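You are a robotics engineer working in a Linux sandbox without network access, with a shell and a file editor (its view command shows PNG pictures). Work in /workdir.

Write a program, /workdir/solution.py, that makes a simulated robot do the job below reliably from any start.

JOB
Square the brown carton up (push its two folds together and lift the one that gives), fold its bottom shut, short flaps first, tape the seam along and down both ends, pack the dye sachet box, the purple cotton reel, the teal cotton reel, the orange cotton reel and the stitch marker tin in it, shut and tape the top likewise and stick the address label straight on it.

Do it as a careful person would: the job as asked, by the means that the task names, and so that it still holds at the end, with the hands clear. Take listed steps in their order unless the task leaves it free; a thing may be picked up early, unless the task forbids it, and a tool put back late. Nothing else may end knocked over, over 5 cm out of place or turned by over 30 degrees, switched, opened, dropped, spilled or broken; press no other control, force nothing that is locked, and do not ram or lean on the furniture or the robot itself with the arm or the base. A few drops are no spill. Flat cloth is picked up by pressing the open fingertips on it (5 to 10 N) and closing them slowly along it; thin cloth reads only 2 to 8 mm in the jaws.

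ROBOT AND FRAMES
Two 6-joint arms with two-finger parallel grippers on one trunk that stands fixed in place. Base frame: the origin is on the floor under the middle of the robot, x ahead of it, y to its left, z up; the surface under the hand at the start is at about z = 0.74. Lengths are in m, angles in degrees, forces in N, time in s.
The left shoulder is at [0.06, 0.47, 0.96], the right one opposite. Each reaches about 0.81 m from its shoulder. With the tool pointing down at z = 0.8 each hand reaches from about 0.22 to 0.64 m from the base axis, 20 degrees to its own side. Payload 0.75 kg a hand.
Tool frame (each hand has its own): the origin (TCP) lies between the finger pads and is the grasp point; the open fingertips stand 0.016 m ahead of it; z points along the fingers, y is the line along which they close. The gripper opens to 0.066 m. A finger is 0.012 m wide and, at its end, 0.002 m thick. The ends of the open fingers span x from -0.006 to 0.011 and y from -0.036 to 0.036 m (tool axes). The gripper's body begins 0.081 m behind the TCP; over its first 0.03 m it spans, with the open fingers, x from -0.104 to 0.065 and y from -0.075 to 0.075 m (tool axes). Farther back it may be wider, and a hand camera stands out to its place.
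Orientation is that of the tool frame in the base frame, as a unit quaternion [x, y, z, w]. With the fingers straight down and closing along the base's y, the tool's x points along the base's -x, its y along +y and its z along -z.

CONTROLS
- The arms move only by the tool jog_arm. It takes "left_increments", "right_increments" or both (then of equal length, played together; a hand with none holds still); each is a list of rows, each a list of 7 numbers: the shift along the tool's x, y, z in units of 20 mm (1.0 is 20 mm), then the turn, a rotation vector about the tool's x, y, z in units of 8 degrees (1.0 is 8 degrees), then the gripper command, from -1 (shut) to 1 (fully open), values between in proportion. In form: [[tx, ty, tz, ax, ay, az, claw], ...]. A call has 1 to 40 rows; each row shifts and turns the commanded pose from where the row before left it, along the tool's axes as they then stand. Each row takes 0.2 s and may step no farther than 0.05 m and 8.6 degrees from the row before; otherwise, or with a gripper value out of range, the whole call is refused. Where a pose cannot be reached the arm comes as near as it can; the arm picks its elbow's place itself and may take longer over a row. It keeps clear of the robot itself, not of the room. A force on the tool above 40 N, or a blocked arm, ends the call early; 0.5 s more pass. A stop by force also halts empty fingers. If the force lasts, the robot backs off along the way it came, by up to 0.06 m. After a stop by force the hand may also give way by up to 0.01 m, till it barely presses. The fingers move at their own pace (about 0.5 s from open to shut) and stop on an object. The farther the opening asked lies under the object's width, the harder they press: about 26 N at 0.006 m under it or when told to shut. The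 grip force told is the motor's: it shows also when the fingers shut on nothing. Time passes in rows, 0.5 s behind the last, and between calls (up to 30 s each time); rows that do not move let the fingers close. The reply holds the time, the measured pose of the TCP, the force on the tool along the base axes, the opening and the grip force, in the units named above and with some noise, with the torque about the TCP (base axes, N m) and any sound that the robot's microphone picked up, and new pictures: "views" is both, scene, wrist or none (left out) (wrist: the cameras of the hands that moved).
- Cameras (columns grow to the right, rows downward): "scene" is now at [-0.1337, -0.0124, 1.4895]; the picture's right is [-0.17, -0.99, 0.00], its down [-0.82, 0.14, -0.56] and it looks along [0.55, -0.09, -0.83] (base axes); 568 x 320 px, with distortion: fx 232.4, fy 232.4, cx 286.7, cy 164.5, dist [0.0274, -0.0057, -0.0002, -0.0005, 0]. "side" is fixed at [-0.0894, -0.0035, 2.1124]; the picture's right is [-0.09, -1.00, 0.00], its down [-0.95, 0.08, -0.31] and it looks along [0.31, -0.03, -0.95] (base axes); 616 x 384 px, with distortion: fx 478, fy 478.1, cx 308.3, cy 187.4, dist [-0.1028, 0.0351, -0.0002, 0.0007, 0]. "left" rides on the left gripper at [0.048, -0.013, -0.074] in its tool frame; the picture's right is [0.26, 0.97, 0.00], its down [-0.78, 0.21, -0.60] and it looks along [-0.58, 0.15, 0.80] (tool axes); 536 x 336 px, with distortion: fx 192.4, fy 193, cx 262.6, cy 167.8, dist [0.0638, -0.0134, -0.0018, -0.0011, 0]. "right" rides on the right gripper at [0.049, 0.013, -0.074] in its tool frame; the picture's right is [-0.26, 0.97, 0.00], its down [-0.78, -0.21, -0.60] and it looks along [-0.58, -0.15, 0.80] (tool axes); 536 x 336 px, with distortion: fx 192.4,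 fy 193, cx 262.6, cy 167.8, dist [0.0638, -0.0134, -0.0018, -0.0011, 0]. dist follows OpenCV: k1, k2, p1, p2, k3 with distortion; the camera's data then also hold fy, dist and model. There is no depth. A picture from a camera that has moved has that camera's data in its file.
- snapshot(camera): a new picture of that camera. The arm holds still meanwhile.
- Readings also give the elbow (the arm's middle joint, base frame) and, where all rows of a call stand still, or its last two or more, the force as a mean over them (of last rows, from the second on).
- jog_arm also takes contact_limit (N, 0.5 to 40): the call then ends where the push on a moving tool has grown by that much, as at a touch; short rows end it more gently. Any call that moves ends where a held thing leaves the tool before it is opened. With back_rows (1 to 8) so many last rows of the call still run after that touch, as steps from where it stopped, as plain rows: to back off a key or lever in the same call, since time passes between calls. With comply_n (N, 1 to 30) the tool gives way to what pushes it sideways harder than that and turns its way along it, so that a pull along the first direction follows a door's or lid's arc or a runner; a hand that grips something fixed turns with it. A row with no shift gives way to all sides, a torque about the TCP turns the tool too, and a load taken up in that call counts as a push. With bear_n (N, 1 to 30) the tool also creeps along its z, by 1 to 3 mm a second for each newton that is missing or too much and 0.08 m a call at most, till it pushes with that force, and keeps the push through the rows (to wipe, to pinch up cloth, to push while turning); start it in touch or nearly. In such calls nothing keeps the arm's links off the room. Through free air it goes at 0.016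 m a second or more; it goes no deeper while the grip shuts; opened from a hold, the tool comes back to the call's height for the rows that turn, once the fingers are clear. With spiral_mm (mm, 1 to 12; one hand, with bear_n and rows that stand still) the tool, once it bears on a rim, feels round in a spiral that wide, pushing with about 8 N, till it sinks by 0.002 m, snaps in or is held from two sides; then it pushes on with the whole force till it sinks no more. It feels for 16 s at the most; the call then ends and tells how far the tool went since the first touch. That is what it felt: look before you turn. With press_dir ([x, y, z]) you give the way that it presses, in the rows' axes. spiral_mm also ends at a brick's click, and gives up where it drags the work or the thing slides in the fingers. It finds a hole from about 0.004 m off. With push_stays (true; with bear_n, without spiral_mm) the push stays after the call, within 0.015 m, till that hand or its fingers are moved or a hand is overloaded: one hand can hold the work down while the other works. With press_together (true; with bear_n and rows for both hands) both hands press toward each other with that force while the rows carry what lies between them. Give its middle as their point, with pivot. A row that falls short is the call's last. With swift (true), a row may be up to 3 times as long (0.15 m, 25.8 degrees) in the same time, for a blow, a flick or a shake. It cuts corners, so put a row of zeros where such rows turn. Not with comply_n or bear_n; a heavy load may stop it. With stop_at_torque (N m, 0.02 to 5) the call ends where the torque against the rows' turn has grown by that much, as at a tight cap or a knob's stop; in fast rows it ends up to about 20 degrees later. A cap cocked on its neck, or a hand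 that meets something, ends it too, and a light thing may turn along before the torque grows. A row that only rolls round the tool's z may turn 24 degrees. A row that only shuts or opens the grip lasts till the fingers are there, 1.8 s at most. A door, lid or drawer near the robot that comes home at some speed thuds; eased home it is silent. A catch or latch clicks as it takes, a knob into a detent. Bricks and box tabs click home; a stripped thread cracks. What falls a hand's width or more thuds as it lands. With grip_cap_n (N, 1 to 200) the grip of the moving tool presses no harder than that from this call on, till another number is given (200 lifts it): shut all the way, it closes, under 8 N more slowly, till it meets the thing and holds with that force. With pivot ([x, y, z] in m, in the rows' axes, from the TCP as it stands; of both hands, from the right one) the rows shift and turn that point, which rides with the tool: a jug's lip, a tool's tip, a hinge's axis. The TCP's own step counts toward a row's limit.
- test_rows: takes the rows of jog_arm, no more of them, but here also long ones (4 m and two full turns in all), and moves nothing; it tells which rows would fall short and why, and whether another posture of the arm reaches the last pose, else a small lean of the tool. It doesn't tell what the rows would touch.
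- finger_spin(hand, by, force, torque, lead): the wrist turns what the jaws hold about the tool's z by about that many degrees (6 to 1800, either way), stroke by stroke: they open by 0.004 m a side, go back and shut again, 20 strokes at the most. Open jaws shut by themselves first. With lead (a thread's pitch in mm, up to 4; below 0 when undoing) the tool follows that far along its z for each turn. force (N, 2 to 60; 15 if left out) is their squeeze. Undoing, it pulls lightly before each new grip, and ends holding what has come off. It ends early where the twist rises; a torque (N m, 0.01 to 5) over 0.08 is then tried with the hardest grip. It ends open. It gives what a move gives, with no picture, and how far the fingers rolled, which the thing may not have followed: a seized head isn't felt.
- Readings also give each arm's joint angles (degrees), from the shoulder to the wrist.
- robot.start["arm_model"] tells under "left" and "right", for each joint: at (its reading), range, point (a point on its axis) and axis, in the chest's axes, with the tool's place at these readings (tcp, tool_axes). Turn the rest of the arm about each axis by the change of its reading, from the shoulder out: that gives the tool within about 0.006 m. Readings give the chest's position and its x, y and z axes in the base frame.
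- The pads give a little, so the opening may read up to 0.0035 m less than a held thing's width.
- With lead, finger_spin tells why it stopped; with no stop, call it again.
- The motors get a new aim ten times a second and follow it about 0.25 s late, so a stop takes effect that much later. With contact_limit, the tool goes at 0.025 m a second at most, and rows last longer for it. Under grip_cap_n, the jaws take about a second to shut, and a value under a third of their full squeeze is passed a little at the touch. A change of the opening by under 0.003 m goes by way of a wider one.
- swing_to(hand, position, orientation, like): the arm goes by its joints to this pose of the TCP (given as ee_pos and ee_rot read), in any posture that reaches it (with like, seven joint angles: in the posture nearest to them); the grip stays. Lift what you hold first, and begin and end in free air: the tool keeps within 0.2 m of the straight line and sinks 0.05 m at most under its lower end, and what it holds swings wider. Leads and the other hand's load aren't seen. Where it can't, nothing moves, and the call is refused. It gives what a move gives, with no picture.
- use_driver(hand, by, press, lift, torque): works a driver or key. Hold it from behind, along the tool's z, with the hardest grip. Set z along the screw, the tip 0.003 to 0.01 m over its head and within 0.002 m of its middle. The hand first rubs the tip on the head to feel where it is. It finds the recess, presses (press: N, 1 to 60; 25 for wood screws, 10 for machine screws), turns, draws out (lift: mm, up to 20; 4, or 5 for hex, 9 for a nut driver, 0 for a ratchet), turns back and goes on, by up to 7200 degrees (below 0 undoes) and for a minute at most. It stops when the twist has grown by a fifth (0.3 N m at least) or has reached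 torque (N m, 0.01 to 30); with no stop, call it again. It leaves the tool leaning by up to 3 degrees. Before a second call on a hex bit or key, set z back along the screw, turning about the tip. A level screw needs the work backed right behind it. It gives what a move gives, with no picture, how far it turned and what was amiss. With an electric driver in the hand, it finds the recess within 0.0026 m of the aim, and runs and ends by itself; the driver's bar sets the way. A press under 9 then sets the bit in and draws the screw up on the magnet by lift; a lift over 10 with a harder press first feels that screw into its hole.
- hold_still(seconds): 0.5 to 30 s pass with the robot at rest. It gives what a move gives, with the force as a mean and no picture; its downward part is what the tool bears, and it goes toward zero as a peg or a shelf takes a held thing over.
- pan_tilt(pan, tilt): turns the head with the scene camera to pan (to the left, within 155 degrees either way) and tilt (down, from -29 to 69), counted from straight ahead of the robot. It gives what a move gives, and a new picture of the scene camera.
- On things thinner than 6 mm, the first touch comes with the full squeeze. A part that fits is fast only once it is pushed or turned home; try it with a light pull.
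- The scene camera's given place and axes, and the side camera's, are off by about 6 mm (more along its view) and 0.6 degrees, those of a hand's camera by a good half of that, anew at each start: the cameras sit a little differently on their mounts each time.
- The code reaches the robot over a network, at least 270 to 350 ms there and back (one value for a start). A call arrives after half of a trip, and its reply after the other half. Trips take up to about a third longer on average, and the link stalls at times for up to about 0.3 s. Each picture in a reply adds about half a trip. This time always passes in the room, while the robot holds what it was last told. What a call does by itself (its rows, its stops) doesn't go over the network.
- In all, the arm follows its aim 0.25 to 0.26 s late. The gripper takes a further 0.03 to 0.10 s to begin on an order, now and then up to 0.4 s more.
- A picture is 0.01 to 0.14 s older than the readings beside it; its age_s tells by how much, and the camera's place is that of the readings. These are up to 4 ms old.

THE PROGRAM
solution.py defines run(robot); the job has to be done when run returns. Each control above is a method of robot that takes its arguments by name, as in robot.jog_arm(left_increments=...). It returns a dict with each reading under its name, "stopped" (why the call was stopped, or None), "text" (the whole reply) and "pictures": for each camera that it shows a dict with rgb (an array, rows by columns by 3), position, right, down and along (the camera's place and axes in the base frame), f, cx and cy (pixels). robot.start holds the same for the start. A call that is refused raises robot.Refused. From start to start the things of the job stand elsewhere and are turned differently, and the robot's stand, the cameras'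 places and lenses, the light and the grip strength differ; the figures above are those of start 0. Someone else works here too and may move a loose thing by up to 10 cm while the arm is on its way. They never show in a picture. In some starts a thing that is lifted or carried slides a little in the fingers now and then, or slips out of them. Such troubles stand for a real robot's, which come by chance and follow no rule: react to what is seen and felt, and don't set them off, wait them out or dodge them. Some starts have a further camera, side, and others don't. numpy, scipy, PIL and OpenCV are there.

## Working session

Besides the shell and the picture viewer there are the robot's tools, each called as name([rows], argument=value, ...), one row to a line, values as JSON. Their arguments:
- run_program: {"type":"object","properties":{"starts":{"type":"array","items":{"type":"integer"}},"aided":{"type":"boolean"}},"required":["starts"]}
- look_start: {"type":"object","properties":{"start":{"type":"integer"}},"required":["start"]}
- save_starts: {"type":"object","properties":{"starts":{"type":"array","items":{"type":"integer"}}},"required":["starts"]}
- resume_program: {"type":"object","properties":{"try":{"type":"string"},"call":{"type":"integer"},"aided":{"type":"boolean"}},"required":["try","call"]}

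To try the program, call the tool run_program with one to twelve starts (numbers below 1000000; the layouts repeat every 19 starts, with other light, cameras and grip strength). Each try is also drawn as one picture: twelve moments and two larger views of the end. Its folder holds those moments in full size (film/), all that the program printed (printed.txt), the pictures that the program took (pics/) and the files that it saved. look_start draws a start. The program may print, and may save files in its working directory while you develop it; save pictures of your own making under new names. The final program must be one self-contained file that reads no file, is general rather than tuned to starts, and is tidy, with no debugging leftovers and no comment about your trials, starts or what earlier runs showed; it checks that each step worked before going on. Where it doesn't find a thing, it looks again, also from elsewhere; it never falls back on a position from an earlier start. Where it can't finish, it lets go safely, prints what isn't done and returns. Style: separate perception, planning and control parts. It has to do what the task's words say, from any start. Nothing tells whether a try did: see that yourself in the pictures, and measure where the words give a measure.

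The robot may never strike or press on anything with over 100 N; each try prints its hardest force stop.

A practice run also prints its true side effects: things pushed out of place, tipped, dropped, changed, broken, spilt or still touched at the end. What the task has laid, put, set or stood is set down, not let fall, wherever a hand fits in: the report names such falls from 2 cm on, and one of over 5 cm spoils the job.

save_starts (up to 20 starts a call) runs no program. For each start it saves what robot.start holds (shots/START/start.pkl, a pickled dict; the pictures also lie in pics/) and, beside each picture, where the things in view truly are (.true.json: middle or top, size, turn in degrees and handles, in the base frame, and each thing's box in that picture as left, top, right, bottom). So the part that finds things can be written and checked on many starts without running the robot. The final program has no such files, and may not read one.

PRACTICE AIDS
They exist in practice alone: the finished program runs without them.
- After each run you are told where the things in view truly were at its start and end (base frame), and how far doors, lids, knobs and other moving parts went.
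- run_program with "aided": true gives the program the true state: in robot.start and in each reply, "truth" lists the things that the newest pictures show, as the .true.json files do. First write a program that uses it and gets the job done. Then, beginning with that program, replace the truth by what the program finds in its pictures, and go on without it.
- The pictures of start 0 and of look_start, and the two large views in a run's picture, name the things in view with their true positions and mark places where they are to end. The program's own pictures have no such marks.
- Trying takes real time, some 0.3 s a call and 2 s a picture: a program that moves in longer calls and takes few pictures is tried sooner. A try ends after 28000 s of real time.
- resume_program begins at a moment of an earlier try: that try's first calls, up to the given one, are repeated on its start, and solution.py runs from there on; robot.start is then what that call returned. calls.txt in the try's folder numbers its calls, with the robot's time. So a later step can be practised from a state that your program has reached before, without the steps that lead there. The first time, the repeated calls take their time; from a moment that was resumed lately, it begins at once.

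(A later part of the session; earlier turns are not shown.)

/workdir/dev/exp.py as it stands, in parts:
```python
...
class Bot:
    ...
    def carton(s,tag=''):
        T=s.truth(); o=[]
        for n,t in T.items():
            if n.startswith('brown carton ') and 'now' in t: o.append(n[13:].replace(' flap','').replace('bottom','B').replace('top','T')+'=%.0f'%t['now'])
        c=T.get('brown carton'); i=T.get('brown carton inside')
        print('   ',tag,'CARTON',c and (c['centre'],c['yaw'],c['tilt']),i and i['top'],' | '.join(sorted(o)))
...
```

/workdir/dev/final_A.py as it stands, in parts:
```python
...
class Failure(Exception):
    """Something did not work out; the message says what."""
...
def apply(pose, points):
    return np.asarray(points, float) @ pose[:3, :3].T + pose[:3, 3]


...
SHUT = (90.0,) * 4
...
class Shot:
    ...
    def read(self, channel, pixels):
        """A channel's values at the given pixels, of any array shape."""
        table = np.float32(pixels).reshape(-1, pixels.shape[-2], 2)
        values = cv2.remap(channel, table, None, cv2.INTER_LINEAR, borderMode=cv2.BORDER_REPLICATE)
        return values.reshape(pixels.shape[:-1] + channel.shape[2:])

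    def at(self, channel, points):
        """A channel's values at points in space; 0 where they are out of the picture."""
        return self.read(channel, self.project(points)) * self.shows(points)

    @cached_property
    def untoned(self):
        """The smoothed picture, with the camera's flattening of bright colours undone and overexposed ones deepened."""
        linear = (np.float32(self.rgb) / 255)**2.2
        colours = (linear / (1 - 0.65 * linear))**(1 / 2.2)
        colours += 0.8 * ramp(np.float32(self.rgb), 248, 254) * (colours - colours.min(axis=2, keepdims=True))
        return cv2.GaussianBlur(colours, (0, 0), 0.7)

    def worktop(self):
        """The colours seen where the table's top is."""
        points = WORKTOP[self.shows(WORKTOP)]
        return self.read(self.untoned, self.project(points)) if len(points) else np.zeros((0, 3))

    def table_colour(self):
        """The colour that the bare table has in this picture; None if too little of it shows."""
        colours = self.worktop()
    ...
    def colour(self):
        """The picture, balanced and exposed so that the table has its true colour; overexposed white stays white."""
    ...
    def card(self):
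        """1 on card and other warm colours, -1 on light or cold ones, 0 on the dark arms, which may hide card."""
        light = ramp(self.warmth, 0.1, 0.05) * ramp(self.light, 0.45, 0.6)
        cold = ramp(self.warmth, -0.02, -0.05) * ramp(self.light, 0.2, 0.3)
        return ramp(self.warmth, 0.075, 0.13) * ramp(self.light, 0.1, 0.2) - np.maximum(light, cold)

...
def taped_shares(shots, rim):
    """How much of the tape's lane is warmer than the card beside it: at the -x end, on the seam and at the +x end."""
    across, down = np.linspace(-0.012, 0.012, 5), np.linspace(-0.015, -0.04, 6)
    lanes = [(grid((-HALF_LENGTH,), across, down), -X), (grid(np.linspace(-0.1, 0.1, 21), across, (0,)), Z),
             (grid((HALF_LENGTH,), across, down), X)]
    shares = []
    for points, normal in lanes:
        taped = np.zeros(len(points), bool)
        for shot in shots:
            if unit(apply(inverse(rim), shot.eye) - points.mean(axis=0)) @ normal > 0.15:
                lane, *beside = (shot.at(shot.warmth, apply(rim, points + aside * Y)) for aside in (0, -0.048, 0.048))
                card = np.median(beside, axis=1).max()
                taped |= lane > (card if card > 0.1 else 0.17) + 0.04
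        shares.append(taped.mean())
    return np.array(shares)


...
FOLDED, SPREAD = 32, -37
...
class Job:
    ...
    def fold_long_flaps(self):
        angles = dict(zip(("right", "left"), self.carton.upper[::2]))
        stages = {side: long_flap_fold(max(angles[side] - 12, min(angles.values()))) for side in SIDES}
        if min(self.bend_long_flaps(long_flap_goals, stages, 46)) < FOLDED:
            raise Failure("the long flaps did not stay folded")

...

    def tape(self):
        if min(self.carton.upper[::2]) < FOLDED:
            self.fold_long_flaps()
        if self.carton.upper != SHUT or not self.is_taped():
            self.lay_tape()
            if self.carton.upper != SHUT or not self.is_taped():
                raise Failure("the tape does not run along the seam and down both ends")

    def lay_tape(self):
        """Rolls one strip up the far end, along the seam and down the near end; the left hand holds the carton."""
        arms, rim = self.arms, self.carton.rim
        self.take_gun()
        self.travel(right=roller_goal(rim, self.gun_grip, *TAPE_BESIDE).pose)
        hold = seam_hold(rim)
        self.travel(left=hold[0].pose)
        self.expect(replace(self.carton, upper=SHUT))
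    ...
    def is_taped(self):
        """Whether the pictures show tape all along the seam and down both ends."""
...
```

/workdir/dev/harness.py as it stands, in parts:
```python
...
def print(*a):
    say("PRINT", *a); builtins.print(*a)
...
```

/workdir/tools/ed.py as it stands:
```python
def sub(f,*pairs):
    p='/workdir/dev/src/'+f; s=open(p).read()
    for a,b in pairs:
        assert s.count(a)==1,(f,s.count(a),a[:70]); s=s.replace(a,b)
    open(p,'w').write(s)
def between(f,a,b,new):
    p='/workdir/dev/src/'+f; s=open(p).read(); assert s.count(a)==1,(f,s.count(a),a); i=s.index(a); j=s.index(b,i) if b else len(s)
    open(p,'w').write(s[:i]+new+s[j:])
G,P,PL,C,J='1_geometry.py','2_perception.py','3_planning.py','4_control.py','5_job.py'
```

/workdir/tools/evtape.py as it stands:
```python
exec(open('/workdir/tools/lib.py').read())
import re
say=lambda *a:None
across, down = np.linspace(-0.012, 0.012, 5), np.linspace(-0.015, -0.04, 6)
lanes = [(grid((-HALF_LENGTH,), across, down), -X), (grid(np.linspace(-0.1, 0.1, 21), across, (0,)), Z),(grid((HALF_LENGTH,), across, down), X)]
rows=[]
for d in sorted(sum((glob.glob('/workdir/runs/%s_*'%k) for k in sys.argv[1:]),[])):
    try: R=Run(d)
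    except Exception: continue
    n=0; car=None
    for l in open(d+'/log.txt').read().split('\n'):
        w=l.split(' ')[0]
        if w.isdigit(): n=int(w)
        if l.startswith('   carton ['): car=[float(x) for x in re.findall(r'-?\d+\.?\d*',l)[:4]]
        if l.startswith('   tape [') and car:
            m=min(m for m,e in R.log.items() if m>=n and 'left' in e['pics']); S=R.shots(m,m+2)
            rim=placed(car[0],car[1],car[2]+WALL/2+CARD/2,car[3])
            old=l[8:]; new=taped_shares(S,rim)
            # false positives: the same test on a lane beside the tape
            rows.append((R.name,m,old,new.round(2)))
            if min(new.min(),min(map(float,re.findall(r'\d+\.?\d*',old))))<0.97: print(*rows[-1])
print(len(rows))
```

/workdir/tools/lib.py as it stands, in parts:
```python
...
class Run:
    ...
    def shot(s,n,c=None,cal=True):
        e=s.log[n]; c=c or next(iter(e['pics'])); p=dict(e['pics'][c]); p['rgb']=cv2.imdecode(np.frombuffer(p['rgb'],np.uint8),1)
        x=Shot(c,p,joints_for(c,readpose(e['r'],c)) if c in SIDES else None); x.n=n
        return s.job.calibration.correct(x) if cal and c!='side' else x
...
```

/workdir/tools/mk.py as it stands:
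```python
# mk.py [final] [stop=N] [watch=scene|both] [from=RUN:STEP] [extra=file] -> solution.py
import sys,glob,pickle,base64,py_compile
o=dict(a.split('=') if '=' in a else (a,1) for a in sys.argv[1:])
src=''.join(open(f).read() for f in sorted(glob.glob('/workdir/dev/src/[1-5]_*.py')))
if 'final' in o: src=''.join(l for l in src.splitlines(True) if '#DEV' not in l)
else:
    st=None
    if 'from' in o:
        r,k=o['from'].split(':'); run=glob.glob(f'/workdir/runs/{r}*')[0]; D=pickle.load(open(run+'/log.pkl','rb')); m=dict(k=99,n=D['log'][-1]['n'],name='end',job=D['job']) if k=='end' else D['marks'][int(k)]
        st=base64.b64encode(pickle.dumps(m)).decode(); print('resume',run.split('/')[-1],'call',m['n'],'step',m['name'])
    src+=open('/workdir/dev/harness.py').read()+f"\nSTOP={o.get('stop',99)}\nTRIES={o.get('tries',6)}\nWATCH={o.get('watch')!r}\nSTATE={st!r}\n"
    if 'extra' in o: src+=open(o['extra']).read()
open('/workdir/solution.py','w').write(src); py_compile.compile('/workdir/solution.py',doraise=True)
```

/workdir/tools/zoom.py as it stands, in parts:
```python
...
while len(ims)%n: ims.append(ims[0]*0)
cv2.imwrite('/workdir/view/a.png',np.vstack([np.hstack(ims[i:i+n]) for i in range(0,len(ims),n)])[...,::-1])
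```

```bash
cd /workdir; cat > /tmp/e.py <<'E'
import pickle,numpy as np
np.set_printoptions(precision=3,suppress=True,linewidth=200)
rows=pickle.load(open('/tmp/tapedata.pkl','rb'))
W=lambda c:(c[...,0]-c[...,2])/(c.sum(-1)+0.15)
Rd=lambda c:(c[...,0]-c[...,1])/(c[...,0]+c[...,1]+0.02)
out=[]
for name,m,old,L in rows:
    for k in (0,2):
        for cam,c in L[k]:
            if cam=='scene': continue
            w,r=W(c),Rd(c)
            ok=np.median(w[1:],axis=1)>0.1
            out.append((np.median(c[0].mean(-1)),name,m,k,cam,old,np.percentile(w[0],(10,50)),np.median(w[1:],axis=1),np.percentile(r[0],(10,50)),np.median(r[1:],axis=1),np.array([np.percentile(r[i],90)-np.median(r[i]) for i in (1,2)])))
out.sort(key=lambda x:x[6][0]-max(x[7]))
for o in out[:34]: print('%.2f'%o[0],*o[1:])
print()
A=np.array([[o[0],*o[6],*o[7],*o[8],*o[9],*o[10]] for o in out])
print(np.percentile(A,(0,2,10,50,90,98,100),axis=0))
good=(A[:,3]>0.1)&(A[:,4]>0.1)
print('beside diff',np.percentile(abs(A[good,7]-A[good,8]),(50,90,98,100)))
print('lane-beside',np.percentile(A[good,5]-A[good,7:9].max(1),(0,2,5,10,50,90)))
E
python3 /tmp/e.py
```

```text
0.35 118_start292 292 2 right [1.   0.97 0.  ] [0.206 0.211] [0.199 0.22 ] [0.137 0.143] [0.134 0.151] [0.002 0.002]
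0.33 118_start294 483 2 right [1.   0.98 0.  ] [0.212 0.216] [0.202 0.226] [0.149 0.152] [0.144 0.16 ] [0.007 0.007]
0.31 115_start259 250 2 right [0. 0. 0.] [0.186 0.191] [0.199 0.183] [0.116 0.12 ] [0.128 0.117] [0.005 0.004]
0.36 115_start250 494 0 left [0.33 0.97 0.73] [0.161 0.169] [0.172 0.171] [0.109 0.115] [0.117 0.114] [0.004 0.005]
0.38 118_start294 469 2 right [1. 1. 0.] [0.216 0.219] [0.211 0.227] [0.151 0.155] [0.148 0.159] [0.005 0.006]
0.32 118_start294 224 2 right [1.   0.97 0.  ] [0.221 0.224] [0.217 0.231] [0.155 0.16 ] [0.154 0.164] [0.005 0.004]
0.36 115_start250 482 0 left [0.37 0.97 0.67] [0.163 0.17 ] [0.172 0.168] [0.108 0.115] [0.116 0.113] [0.004 0.003]
0.33 115_start260 743 0 left [0.1 1.  1. ] [0.148 0.153] [0.156 0.152] [0.089 0.093] [0.095 0.09 ] [0.005 0.004]
0.35 118_start294 212 2 right [1. 1. 0.] [0.224 0.226] [0.215 0.231] [0.154 0.159] [0.152 0.161] [0.005 0.004]
0.32 115_start260 798 0 left [0.1 1.  1. ] [0.148 0.152] [0.155 0.148] [0.089 0.093] [0.096 0.09 ] [0.003 0.005]
0.32 115_start260 611 0 left [0.13 1.   1.  ] [0.148 0.152] [0.155 0.147] [0.09  0.094] [0.096 0.089] [0.004 0.008]
0.32 115_start260 677 0 left [0.1 1.  1. ] [0.149 0.153] [0.155 0.127] [0.09  0.093] [0.096 0.083] [0.004 0.012]
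0.33 115_start260 731 0 left [0.07 1.   1.  ] [0.149 0.153] [0.154 0.153] [0.09  0.094] [0.096 0.091] [0.003 0.004]
0.32 115_start260 665 0 left [0.1 1.  1. ] [0.148 0.153] [0.153 0.149] [0.089 0.093] [0.096 0.09 ] [0.004 0.006]
0.32 115_start260 599 0 left [0.1 1.  1. ] [0.148 0.153] [0.153 0.151] [0.09  0.093] [0.096 0.092] [0.003 0.005]
0.32 116_start273 219 0 left [0.47 0.79 1.  ] [0.195 0.201] [0.199 0.192] [0.125 0.134] [0.128 0.126] [0.007 0.009]
0.24 115_start259 250 0 left [0. 0. 0.] [0.152 0.157] [0.156 0.156] [0.097 0.105] [0.106 0.099] [0.01  0.009]
0.32 115_start260 545 0 left [0.1 1.  1. ] [0.149 0.153] [0.153 0.141] [0.09  0.093] [0.096 0.087] [0.003 0.009]
0.32 115_start260 468 0 left [0.1 1.  1. ] [0.148 0.153] [0.151 0.147] [0.091 0.094] [0.096 0.09 ] [0.002 0.005]
0.26 116_start273 207 0 left [0.47 0.79 1.  ] [0.196 0.203] [0.199 0.194] [0.125 0.136] [0.126 0.126] [0.006 0.007]
0.32 115_start260 533 0 left [0.1 1.  1. ] [0.149 0.152] [0.151 0.147] [0.09  0.094] [0.095 0.09 ] [0.005 0.006]
0.32 115_start260 480 0 left [0.1 1.  1. ] [0.15  0.153] [0.152 0.148] [0.09  0.094] [0.095 0.091] [0.004 0.005]
0.32 115_start250 494 2 right [0.33 0.97 0.73] [0.187 0.258] [0.185 0.184] [0.117 0.189] [0.114 0.11 ] [0.003 0.009]
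0.39 115_start250 482 2 right [0.37 0.97 0.67] [0.2   0.273] [0.192 0.191] [0.12  0.196] [0.116 0.117] [0.008 0.005]
0.27 117_start278 416 0 left [0.9 1.  1. ] [0.217 0.287] [0.184 0.174] [0.177 0.215] [0.128 0.119] [0.003 0.006]
0.36 118_start292 535 2 right [1. 1. 1.] [0.249 0.258] [0.18  0.202] [0.198 0.201] [0.118 0.136] [0.006 0.004]
0.37 117_start284 439 2 right [1. 1. 1.] [0.259 0.271] [0.192 0.21 ] [0.202 0.212] [0.129 0.142] [0.005 0.002]
0.35 116_start256 410 2 right [1. 1. 1.] [0.26  0.274] [0.197 0.21 ] [0.21  0.215] [0.136 0.145] [0.003 0.002]
0.35 116_start259 545 2 right [0.77 1.   1.  ] [0.255 0.286] [0.182 0.203] [0.199 0.214] [0.119 0.134] [0.006 0.005]
0.35 116_start259 478 2 right [0.8 1.  1. ] [0.253 0.279] [0.182 0.201] [0.196 0.209] [0.119 0.132] [0.006 0.005]
0.35 116_start259 747 2 right [0.73 1.   1.  ] [0.259 0.286] [0.179 0.206] [0.196 0.213] [0.117 0.136] [0.005 0.005]
0.38 116_start273 477 2 right [1. 1. 1.] [0.253 0.261] [0.187 0.199] [0.188 0.196] [0.12  0.126] [0.008 0.006]
0.37 115_start248 476 2 right [1. 1. 1.] [0.277 0.291] [0.216 0.222] [0.222 0.229] [0.153 0.155] [0.01  0.005]
0.35 116_start259 612 2 right [0.8 1.  1. ] [0.258 0.281] [0.182 0.203] [0.195 0.21 ] [0.121 0.133] [0.003 0.007]

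[[0.164 0.148 0.152 0.127 0.035 0.089 0.093 0.072 0.026 0.001 0.001]
 [0.19  0.148 0.153 0.129 0.097 0.09  0.093 0.074 0.055 0.002 0.002]
 [0.236 0.195 0.224 0.155 0.15  0.142 0.159 0.096 0.091 0.002 0.003]
 [0.346 0.292 0.309 0.193 0.194 0.215 0.224 0.127 0.127 0.004 0.005]
 [0.402 0.399 0.412 0.216 0.226 0.259 0.264 0.148 0.154 0.007 0.009]
 [0.44  0.417 0.428 0.225 0.233 0.273 0.276 0.155 0.164 0.009 0.018]
 [0.47  0.428 0.436 0.241 0.251 0.281 0.285 0.168 0.177 0.012 0.076]]
beside diff [0.006 0.013 0.016 0.019]
lane-beside [-0.014 -0.009 -0.007  0.003  0.077  0.129]
```

```bash
cd /workdir; cat >> /tmp/e.py <<'E'
print('---- new rule')
def shares(L,new):
    res=[]
    for lane in L:
        t=None
        for cam,c in lane:
            w,r=W(c),Rd(c); card=np.median(w[1:],axis=1)
            x=w[0]>(card.max() if card.max()>0.1 else 0.17)+0.04
            if new and card.min()>0.1: x|=r[0]>np.median(r[1:],axis=1).mean()+new
            t=x if t is None else t|x
        res.append(0 if t is None else t.mean())
    return np.array(res)
for name,m,old,L in rows:
    a=shares(L,0)
    if a.min()<0.97: print(name,m,a,shares(L,0.015),shares(L,0.012))
E
python3 /tmp/e.py | sed -n '/new rule/,$p'; ls runs/119_start306/film; sed -n 25,47p dev/src/5_job.py; sed -n 678,730p dev/src/5_job.py
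```

```text
---- new rule
115_start250 482 [0.367 0.971 0.667] [0.633 0.981 0.8  ] [0.767 0.981 0.833]
115_start250 494 [0.333 0.971 0.733] [0.733 0.981 0.833] [0.833 0.981 0.833]
115_start259 250 [0. 0. 0.] [0.2   0.095 0.   ] [0.233 0.248 0.   ]
115_start260 468 [0.1 1.  1. ] [0.2 1.  1. ] [0.233 1.    1.   ]
115_start260 480 [0.167 1.    1.   ] [0.233 1.    1.   ] [0.333 1.    1.   ]
115_start260 533 [0.1 1.  1. ] [0.2 1.  1. ] [0.2 1.  1. ]
115_start260 545 [0.2 1.  1. ] [0.267 1.    1.   ] [0.3 1.  1. ]
115_start260 599 [0.1 1.  1. ] [0.2 1.  1. ] [0.267 1.    1.   ]
115_start260 611 [0.167 1.    1.   ] [0.2 1.  1. ] [0.3 1.  1. ]
115_start260 665 [0.1 1.  1. ] [0.2 1.  1. ] [0.267 1.    1.   ]
115_start260 677 [0.167 1.    1.   ] [0.233 1.    1.   ] [0.267 1.    1.   ]
115_start260 731 [0.1 1.  1. ] [0.133 1.    1.   ] [0.167 1.    1.   ]
115_start260 743 [0.167 1.    1.   ] [0.267 1.    1.   ] [0.3 1.  1. ]
115_start260 798 [0.1 1.  1. ] [0.233 1.    1.   ] [0.267 1.    1.   ]
116_start273 207 [0.467 0.81  1.   ] [0.633 0.819 1.   ] [0.7   0.819 1.   ]
116_start273 219 [0.467 0.79  1.   ] [0.633 0.819 1.   ] [0.633 0.829 1.   ]
117_start278 416 [0.9 1.  1. ] [1. 1. 1.] [1. 1. 1.]
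118_start291 213 [1.    0.924 1.   ] [1. 1. 1.] [1. 1. 1.]
118_start292 292 [1.    0.971 0.   ] [1.    0.981 0.   ] [1.    0.981 0.   ]
118_start294 212 [1. 1. 0.] [1. 1. 0.] [1. 1. 0.]
118_start294 224 [1.    0.971 0.   ] [1.    0.981 0.   ] [1.    0.981 0.   ]
118_start294 469 [1. 1. 0.] [1. 1. 0.] [1. 1. 0.]
118_start294 483 [1.    0.981 0.   ] [1.   0.99 0.  ] [1.   0.99 0.  ]
00_0s.png
01_46s.png
02_131s.png
03_202s.png
04_295s.png
05_481s.png
06_535s.png
07_702s.png
08_784s.png
09_860s.png
10_1063s.png
11_1076s.png

    def __init__(self, robot):
        self.arms = Arms(robot)
        self.calibration = Calibration()
        self.table = self.stations = None
        self.carton, self.doubts = None, []
        self.places, self.holds, self.used, self.taken_from = {}, {}, [], {}
        self.gun_grip, self.gun_home, self.gun_returns = HANGING_GRIP, None, 8
        self.label_askew = 0.0
        self.flaws = []

    def steps(self):
        """What each step does, and the step."""
        return [("look round", self.survey), ("square the carton and stand it on its top", self.erect),
                ("fold the bottom's short flaps", lambda: self.fold_short_flaps(self.stations.bottom)),
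                ("fold the bottom's long flaps", self.fold_long_flaps), ("tape the bottom", self.tape),
                ("turn the carton upright", self.turn_upright), ("open the top wide", self.spread_long_flaps),
                *((f"pack the {name}", partial(self.pack, name)) for name in ITEMS),
                ("fold the top's short flaps", lambda: self.fold_short_flaps(self.stations.top)),
                ("fold the top's long flaps", self.fold_long_flaps), ("tape the top", self.tape),
                ("take the label", self.take_label), ("stick the label on", self.lay_label),
                ("smooth the label", self.smooth_label), ("take the hands clear", self.let_go)]

        self.arms.touch(**{side: goals(SMOOTH_TOUCH)})
        self.arms.move(GENTLE, **{side: goals(SMOOTH_HOLD)})

    def smooth_label(self):
        """Each hand rubs its half of the label outwards while the other one holds the carton."""
        arms, frame = self.arms, self.carton.rim @ LABEL_ON_RIM
        for side in ("right", "left"):
            if not arms.goal(side).push.any():
                self.approach({side: smoothing_goals(side, frame, SMOOTH_DOWN[:1])})
                self.hold_label(side)
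        for side in SIDES:
            arms.move(GENTLE, **{side: smoothing_goals(side, frame, SMOOTH_RUB + SMOOTH_HOLD * (side == "left"))})
        arms.move(STEADY, **{side: smoothing_goals(side, frame, SMOOTH_DOWN[::-1]) for side in SIDES})
        self.observe_carton()
        error = locate_label([self.look(camera) for camera in (*SIDES, "scene")], self.carton.rim @ LABEL_ON_RIM, 0.5)
        if error is None or abs(heading(error)) > 6:
            self.flaws.append("the label is not seen to lie straight on the carton")


def run(robot):
    """Does the steps in their order; where one cannot be done, lets go and tells what is left."""
    job = Job(robot)
    steps = job.steps()
    for index, (_, step) in enumerate(steps):
        try:
            job.persist(step)
        except Exception as failure:
            print(f"Stopped: {failure}. Not done: {', '.join(what for what, _ in steps[index:])}.")
            with suppress(Failure):
                job.let_go()
            return
    if job.flaws:
        print(f"All steps are done, but {' and '.join(job.flaws)}.")
    else:
        print("The carton is packed, taped and labelled.")
```

```bash
cd /workdir; cat > /tmp/p.py <<'E'
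exec(open('/workdir/tools/ed.py').read())
sub(P,('''    @cached_property
    def card(self):
''','''    @cached_property
    def redness(self):
        """Higher on tape than on the card round it, also in shadow and under a sheen."""
        return (self.colour[..., 0] - self.colour[..., 1]) / (self.colour[..., 0] + self.colour[..., 1] + 0.02)

    @cached_property
    def card(self):
'''),
('''    """How much of the tape's lane is warmer than the card beside it: at the -x end, on the seam and at the +x end."""''',
'''    """How much of the tape's lane is warmer or redder than the card beside it: -x end, seam and +x end."""'''),
('''                lane, *beside = (shot.at(shot.warmth, apply(rim, points + aside * Y)) for aside in (0, -0.048, 0.048))
                card = np.median(beside, axis=1).max()
                taped |= lane > (card if card > 0.1 else 0.17) + 0.04
''','''                strips = [apply(rim, points + aside * Y) for aside in (0, -0.048, 0.048)]
                lane, *beside = (shot.at(shot.warmth, strip) for strip in strips)
                card = np.median(beside, axis=1)
                taped |= lane > (card.max() if card.max() > 0.1 else 0.17) + 0.04
                if card.min() > 0.1:
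                    lane, *beside = (shot.at(shot.redness, strip) for strip in strips)
                    taped |= lane > np.median(beside, axis=1).mean() + 0.015
'''))
sub(J,('''        self.label_askew = 0.0
''','''        self.strips, self.label_askew = 0, 0.0
'''),
('''    def tape(self):
        if min(self.carton.upper[::2]) < FOLDED:
            self.fold_long_flaps()
        if self.carton.upper != SHUT or not self.is_taped():
            self.lay_tape()
            if self.carton.upper != SHUT or not self.is_taped():
                raise Failure("the tape does not run along the seam and down both ends")
''','''    def tape(self):
        """Tapes the upper side until the tape is seen to be in place, or several strips hold the flaps shut."""
        if min(self.carton.upper[::2]) < FOLDED:
            self.fold_long_flaps()
        if self.carton.upper != SHUT or not self.is_taped():
            self.lay_tape()
            self.strips += 1
            if self.carton.upper != SHUT:
                raise Failure("the tape does not hold the flaps shut")
            if not self.is_taped():
                if self.strips < 4:
                    raise Failure("the tape does not run along the seam and down both ends")
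                self.flaws.append("the tape is not seen to run along a seam and down both ends")
        self.strips = 0
'''))
E
python3 /tmp/p.py; diff -r dev/src dev/src_old11 | head -80; python3 tools/evtape.py 117 118
python3 - <<'E'
import cv2,glob,numpy as np
ims=[]
for s in range(296,308):
    f=sorted(glob.glob(f'/workdir/runs/119_start{s}/film/*.png'))[-1]
    i=cv2.imread(f); print(i.shape,end=' ')
    i=cv2.resize(i,(480,int(480*i.shape[0]/i.shape[1])),interpolation=cv2.INTER_AREA); cv2.putText(i,str(s),(5,20),0,0.7,(0,255,0),2); ims.append(i)
cv2.imwrite('/workdir/view/a.png',np.vstack([np.hstack(ims[k:k+3]) for k in range(0,12,3)]))
E
```

```text
diff -r dev/src/2_perception.py dev/src_old11/2_perception.py
104,108d103
<     def redness(self):
<         """Higher on tape than on the card round it, also in shadow and under a sheen."""
<         return (self.colour[..., 0] - self.colour[..., 1]) / (self.colour[..., 0] + self.colour[..., 1] + 0.02)
< 
<     @cached_property
534c529
<     """How much of the tape's lane is warmer or redder than the card beside it: -x end, seam and +x end."""
---
>     """How much of the tape's lane is warmer than the card beside it: at the -x end, on the seam and at the +x end."""
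543,549c538,540
<                 strips = [apply(rim, points + aside * Y) for aside in (0, -0.048, 0.048)]
<                 lane, *beside = (shot.at(shot.warmth, strip) for strip in strips)
<                 card = np.median(beside, axis=1)
<                 taped |= lane > (card.max() if card.max() > 0.1 else 0.17) + 0.04
<                 if card.min() > 0.1:
<                     lane, *beside = (shot.at(shot.redness, strip) for strip in strips)
<                     taped |= lane > np.median(beside, axis=1).mean() + 0.015
---
>                 lane, *beside = (shot.at(shot.warmth, apply(rim, points + aside * Y)) for aside in (0, -0.048, 0.048))
>                 card = np.median(beside, axis=1).max()
>                 taped |= lane > (card if card > 0.1 else 0.17) + 0.04
diff -r dev/src/5_job.py dev/src_old11/5_job.py
33c33
<         self.strips, self.label_askew = 0, 0.0
---
>         self.label_askew = 0.0
575d574
<         """Tapes the upper side until the tape is seen to be in place, or several strips hold the flaps shut."""
580,587c579,580
<             self.strips += 1
<             if self.carton.upper != SHUT:
<                 raise Failure("the tape does not hold the flaps shut")
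<             if not self.is_taped():
<                 if self.strips < 4:
<                     raise Failure("the tape does not run along the seam and down both ends")
<                 self.flaws.append("the tape is not seen to run along a seam and down both ends")
<         self.strips = 0
---
>             if self.carton.upper != SHUT or not self.is_taped():
>                 raise Failure("the tape does not run along the seam and down both ends")
117_start278 416 [0.9 1.  1. ] [1. 1. 1.]
118_start291 213 [1.   0.93 1.  ] [1.   0.93 1.  ]
118_start292 292 [1.   0.97 0.  ] [1.   0.98 0.  ]
118_start294 212 [1. 1. 0.] [1. 1. 0.]
118_start294 224 [1.   0.97 0.  ] [1.   0.98 0.  ]
118_start294 469 [1. 1. 0.] [1. 1. 0.]
118_start294 483 [1.   0.98 0.  ] [1.   0.99 0.  ]
47
(400, 640, 3) (400, 640, 3) (400, 640, 3) (400, 640, 3) (400, 640, 3) (400, 640, 3) (400, 640, 3) (400, 640, 3) (400, 640, 3) (400, 640, 3) (400, 640, 3) (400, 640, 3) 
```

View /workdir/view/a.png

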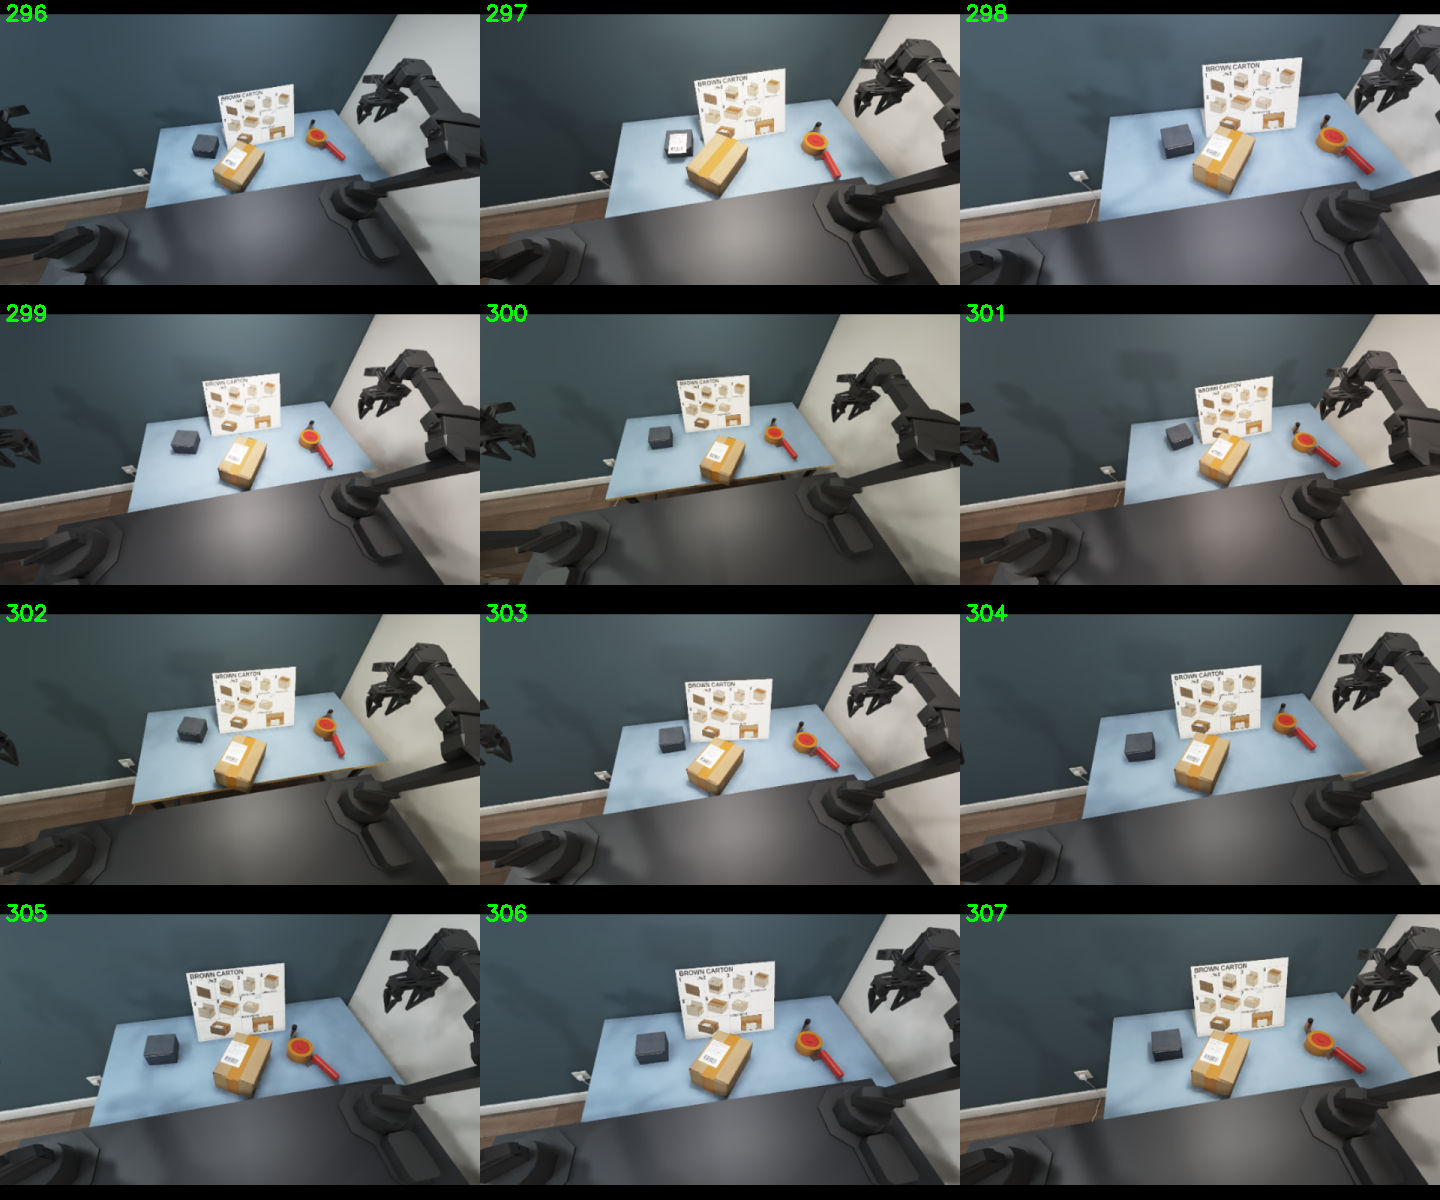

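```bash
cd /workdir; python3 tools/mk.py final && python3 tools/lint.py 120; python3 -m py_compile solution.py && diff solution.py dev/final_A.py | grep -c '^[<>]'; grep -n "DEV\|say(" solution.py | head; cp solution.py dev/final_B.py; rm -rf dev/src_old12; cp -r dev/src dev/src_old12
```

```text
2953 lines; {110: 114, 120: 0, 125: 0, 130: 0, 140: 0}
no docstring: ['taping_sweep', 'goal_at', 'merit', '__init__', '__init__']
30
```

run_program(starts=[297,308,309,310,311,312,313,314,315,316,317,318])

```text
start 297: the program ran to its end; ended at 1196 s after 507 calls; force stops 0; side effects: none; picture: runs/120_start297/film.png
truly, at the start (base frame, m): brown carton middle [0.35, -0.147, 0.742], turned -78.0 degrees; dye sachet box middle [0.258, 0.274, 0.755], turned 161.0 degrees; brown carton inside top [0.306, -0.156, 0.818], turned -78.0 degrees; purple cotton reel middle [0.382, 0.226, 0.761], turned -56.0 degrees; teal cotton reel middle [0.248, 0.042, 0.761], turned -80.0 degrees; orange cotton reel middle [0.39, 0.016, 0.761], turned 96.0 degrees; stitch marker tin middle [0.363, 0.102, 0.753], turned -30.0 degrees; address label middle [0.484, 0.084, 0.815], turned -96.0 degrees; brown carton left wall middle [0.343, -0.113, 0.748], turned to 2.0 degrees (shut 90.0, open 0.0); brown carton front top flap middle [0.437, -0.129, 0.742], turned to 0.0 degrees (shut 90.0, open 0.0); brown carton back wall middle [0.38, -0.294, 0.751], turned to 178.0 degrees (shut 90.0, open 0.0); brown carton left top flap middle [0.426, -0.096, 0.748], turned to 0.0 degrees (shut 90.0, open 0.0); brown carton back top flap middle [0.467, -0.276, 0.751], turned to 0.0 degrees (shut 90.0, open 0.0); brown carton front bottom flap middle [0.263, -0.165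, 0.742], turned to 0.0 degrees (shut 90.0, open 0.0); brown carton left bottom flap middle [0.26, -0.13, 0.748], turned to 0.0 degrees (shut 90.0, open 0.0); label feeder middle [0.51, 0.081, 0.777], turned -96.0 degrees
truly, at the end (base frame, m): brown carton middle [0.408, -0.069, 0.792], turned -44.0 degrees; dye sachet box middle [0.319, -0.129, 0.761], turned -135.0 degrees; brown carton inside top [0.354, -0.124, 0.748], turned -44.0 degrees; purple cotton reel middle [0.343, -0.176, 0.767], turned -116.0 degrees; teal cotton reel middle [0.385, -0.129, 0.767], turned 109.0 degrees; orange cotton reel middle [0.378, -0.077, 0.766], turned -54.0 degrees; stitch marker tin middle [0.379, -0.105, 0.801], turned 16.0 degrees; address label middle [0.379, -0.098, 0.845], turned -134.0 degrees; red tape gun middle [0.375, -0.547, 0.769], turned -1.0 degrees
truly, parts that move: brown carton left wall turns from 90 (shut) to 0 (open) degrees: 2 at the start, 2 to 135 on the way, 87.5 at the end; brown carton front top flap turns from 90 (shut) to 0 (open) degrees: 0 at the start, -78.2 to 90.7 on the way, 90.7 at the end; brown carton back wall turns from 90 (shut) to 0 (open) degrees: 178 at the start, 45 to 178 on the way, 92.5 at the end; brown carton left top flap turns from 90 (shut) to 0 (open) degrees: 0 at the start, 0 to 172 on the way, 104.8 at the end; brown carton back top flap turns from 90 (shut) to 0 (open) degrees: 0 at the start, -77.4 to 90.7 on the way, 90.4 at the end; brown carton front bottom flap turns from 90 (shut) to 0 (open) degrees: 0 at the start, -1.4 to 90.7 on the way, 90.1 at the end; brown carton left bottom flap turns from 90 (shut) to 0 (open) degrees: 0 at the start, 0 to 172 on the way, 89.8 at the end; brown carton back bottom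 flap turns from 90 (shut) to 0 (open) degrees: 0 at the start, -1.5 to 90.7 on the way, 90.1 at the end
The carton is packed, taped and labelled.

start 308: the program ran to its end; ended at 1267 s after 522 calls; force stops 0; side effects: none; picture: runs/120_start308/film.png
truly, at the start (base frame, m): brown carton middle [0.337, -0.215, 0.742], turned -73.0 degrees; dye sachet box middle [0.397, 0.239, 0.755], turned -101.0 degrees; brown carton inside top [0.294, -0.227, 0.818], turned -73.0 degrees; purple cotton reel middle [0.323, -0.002, 0.761], turned -87.0 degrees; teal cotton reel middle [0.276, 0.072, 0.761], turned -81.0 degrees; orange cotton reel middle [0.405, 0.013, 0.761], turned -78.0 degrees; stitch marker tin middle [0.485, 0.241, 0.753], turned 11.0 degrees; address label middle [0.497, 0.077, 0.815], turned -97.0 degrees; label feeder middle [0.523, 0.073, 0.777], turned -97.0 degrees; brown carton left wall middle [0.327, -0.181, 0.748], turned to 2.0 degrees (shut 90.0, open 0.0); brown carton left bottom flap middle [0.245, -0.205, 0.748], turned to 0.0 degrees (shut 90.0, open 0.0); brown carton front bottom flap middle [0.251, -0.24, 0.742], turned to 0.0 degrees (shut 90.0, open 0.0); brown carton left top flap middle [0.408, -0.157, 0.748], turned to 0.0 degrees (shut 90.0, open 0.0); brown carton front top flap middle [0.422, -0.189, 0.742], turned to 0.0 degrees (shut 90.0, open 0.0); brown carton back wall middle [0.379, -0.358, 0.751], turned to 178.0 degrees (shut 90.0, open 0.0); brown carton back bottom flap middle [0.294, -0.384, 0.751], turned to 0.0 degrees (shut 90.0, open 0.0)
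truly, at the end (base frame, m): brown carton middle [0.399, -0.045, 0.792], turned -35.0 degrees; dye sachet box middle [0.306, -0.118, 0.762], turned -124.0 degrees; brown carton inside top [0.355, -0.108, 0.748], turned -35.0 degrees; purple cotton reel middle [0.345, -0.16, 0.766], turned -137.0 degrees; teal cotton reel middle [0.383, -0.106, 0.766], turned -47.0 degrees; orange cotton reel middle [0.363, -0.053, 0.767], turned -17.0 degrees; stitch marker tin middle [0.369, -0.081, 0.801], turned 97.0 degrees; address label middle [0.368, -0.087, 0.845], turned -126.0 degrees; red tape gun middle [0.471, -0.609, 0.769], turned 0.0 degrees
truly, parts that move: brown carton left wall turns from 90 (shut) to 0 (open) degrees: 2 at the start, 2 to 135 on the way, 87.5 at the end; brown carton left bottom flap turns from 90 (shut) to 0 (open) degrees: 0 at the start, 0 to 172 on the way, 89.7 at the end; brown carton front bottom flap turns from 90 (shut) to 0 (open) degrees: 0 at the start, 0 to 90.7 on the way, 90 at the end; brown carton left top flap turns from 90 (shut) to 0 (open) degrees: 0 at the start, 0 to 172 on the way, 103.9 at the end; brown carton front top flap turns from 90 (shut) to 0 (open) degrees: 0 at the start, -70.8 to 90.7 on the way, 90.7 at the end; brown carton back wall turns from 90 (shut) to 0 (open) degrees: 178 at the start, 45 to 178 on the way, 92.5 at the end; brown carton back bottom flap turns from 90 (shut) to 0 (open) degrees: 0 at the start, 0 to 90.7 on the way, 90 at the end; brown carton back top flap turns from 90 (shut) to 0 (open) degrees: 0 at the start, -76 to 90.7 on the way, 90.3 at the end
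Trying again: the orange cotton reel is not where it was.
Trying again: stopped in row 13 (right hand): the held thing left the tool.
The tape gun has slipped from the fingers.
The carton is packed, taped and labelled.

start 309: the program ran to its end; ended at 1260 s after 531 calls; force stops 1, the hardest at 40 N; side effects: none; picture: runs/120_start309/film.png
truly, at the start (base frame, m): dye sachet box middle [0.286, 0.185, 0.755], turned -95.0 degrees; brown carton inside top [0.222, -0.266, 0.818], turned -83.0 degrees; purple cotton reel middle [0.216, -0.069, 0.761], turned -74.0 degrees; teal cotton reel middle [0.415, -0.072, 0.761], turned 74.0 degrees; orange cotton reel middle [0.32, -0.032, 0.761], turned -102.0 degrees; stitch marker tin middle [0.341, 0.087, 0.753], turned 126.0 degrees; address label middle [0.45, 0.11, 0.815], turned -65.0 degrees; label feeder middle [0.473, 0.121, 0.777], turned -65.0 degrees; brown carton front top flap middle [0.354, -0.249, 0.742], turned to 0.0 degrees (shut 90.0, open 0.0); brown carton left top flap middle [0.346, -0.215, 0.748], turned to 0.0 degrees (shut 90.0, open 0.0); leaflet middle [0.601, -0.318, 0.873], turned -91.0 degrees; brown carton back top flap middle [0.373, -0.398, 0.751], turned to 0.0 degrees (shut 90.0, open 0.0); brown carton left wall middle [0.261, -0.226, 0.748], turned to 2.0 degrees (shut 90.0, open 0.0); brown carton back wall middle [0.285, -0.409, 0.751], turned to 178.0 degrees (shut 90.0, open 0.0); brown carton left bottom flap middle [0.177, -0.236, 0.748], turned to 0.0 degrees (shut 90.0, open 0.0); brown carton front bottom flap middle [0.178, -0.272, 0.742], turned to 0.0 degrees (shut 90.0, open 0.0)
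truly, at the end (base frame, m): brown carton middle [0.401, -0.114, 0.792], turned -42.0 degrees; dye sachet box middle [0.31, -0.175, 0.761], turned -129.0 degrees; brown carton inside top [0.349, -0.171, 0.748], turned -42.0 degrees; purple cotton reel middle [0.34, -0.22, 0.767], turned 110.0 degrees; teal cotton reel middle [0.374, -0.176, 0.767], turned 40.0 degrees; orange cotton reel middle [0.368, -0.126, 0.766], turned 2.0 degrees; stitch marker tin middle [0.371, -0.15, 0.801], turned 152.0 degrees; address label middle [0.372, -0.152, 0.845], turned -131.0 degrees; red tape gun middle [0.447, -0.668, 0.769], turned 17.0 degrees; brown carton back top flap middle [0.328, -0.204, 0.843], turned to 90.4 degrees (shut 90.0, open 0.0); brown carton back wall middle [0.302, -0.232, 0.792], turned to 92.4 degrees (shut 90.0, open 0.0); brown carton right top flap middle [0.406, -0.224, 0.83], turned to 104.6 degrees (shut 90.0, open 0.0); brown carton right wall middle [0.435, -0.248, 0.792], turned to 87.6 degrees (shut 90.0, open 0.0)
truly, parts that move: brown carton front top flap turns from 90 (shut) to 0 (open) degrees: 0 at the start, -75.4 to 90.8 on the way, 90.7 at the end; brown carton left top flap turns from 90 (shut) to 0 (open) degrees: 0 at the start, 0 to 172 on the way, 104.7 at the end; brown carton back top flap turns from 90 (shut) to 0 (open) degrees: 0 at the start, -77.9 to 90.7 on the way, 90.4 at the end; brown carton left wall turns from 90 (shut) to 0 (open) degrees: 2 at the start, 2 to 135 on the way, 87.6 at the end; brown carton back wall turns from 90 (shut) to 0 (open) degrees: 178 at the start, 45 to 178 on the way, 92.4 at the end; brown carton left bottom flap turns from 90 (shut) to 0 (open) degrees: 0 at the start, 0 to 172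 on the way, 89.7 at the end; brown carton front bottom flap turns from 90 (shut) to 0 (open) degrees: 0 at the start, 0 to 90.7 on the way, 90.1 at the end; brown carton back bottom flap turns from 90 (shut) to 0 (open) degrees: 0 at the start, 0 to 90.8 on the way, 90 at the end
Trying again: stopped in row 9 (right hand): the force on the tool passed its limit at 40 N (the readings are from after the stop).
Trying again: the purple cotton reel is not where it was.
The carton is packed, taped and labelled.

start 310: the program ran to its end; ended at 1251 s after 519 calls; force stops 0; side effects: none; picture: runs/120_start310/film.png
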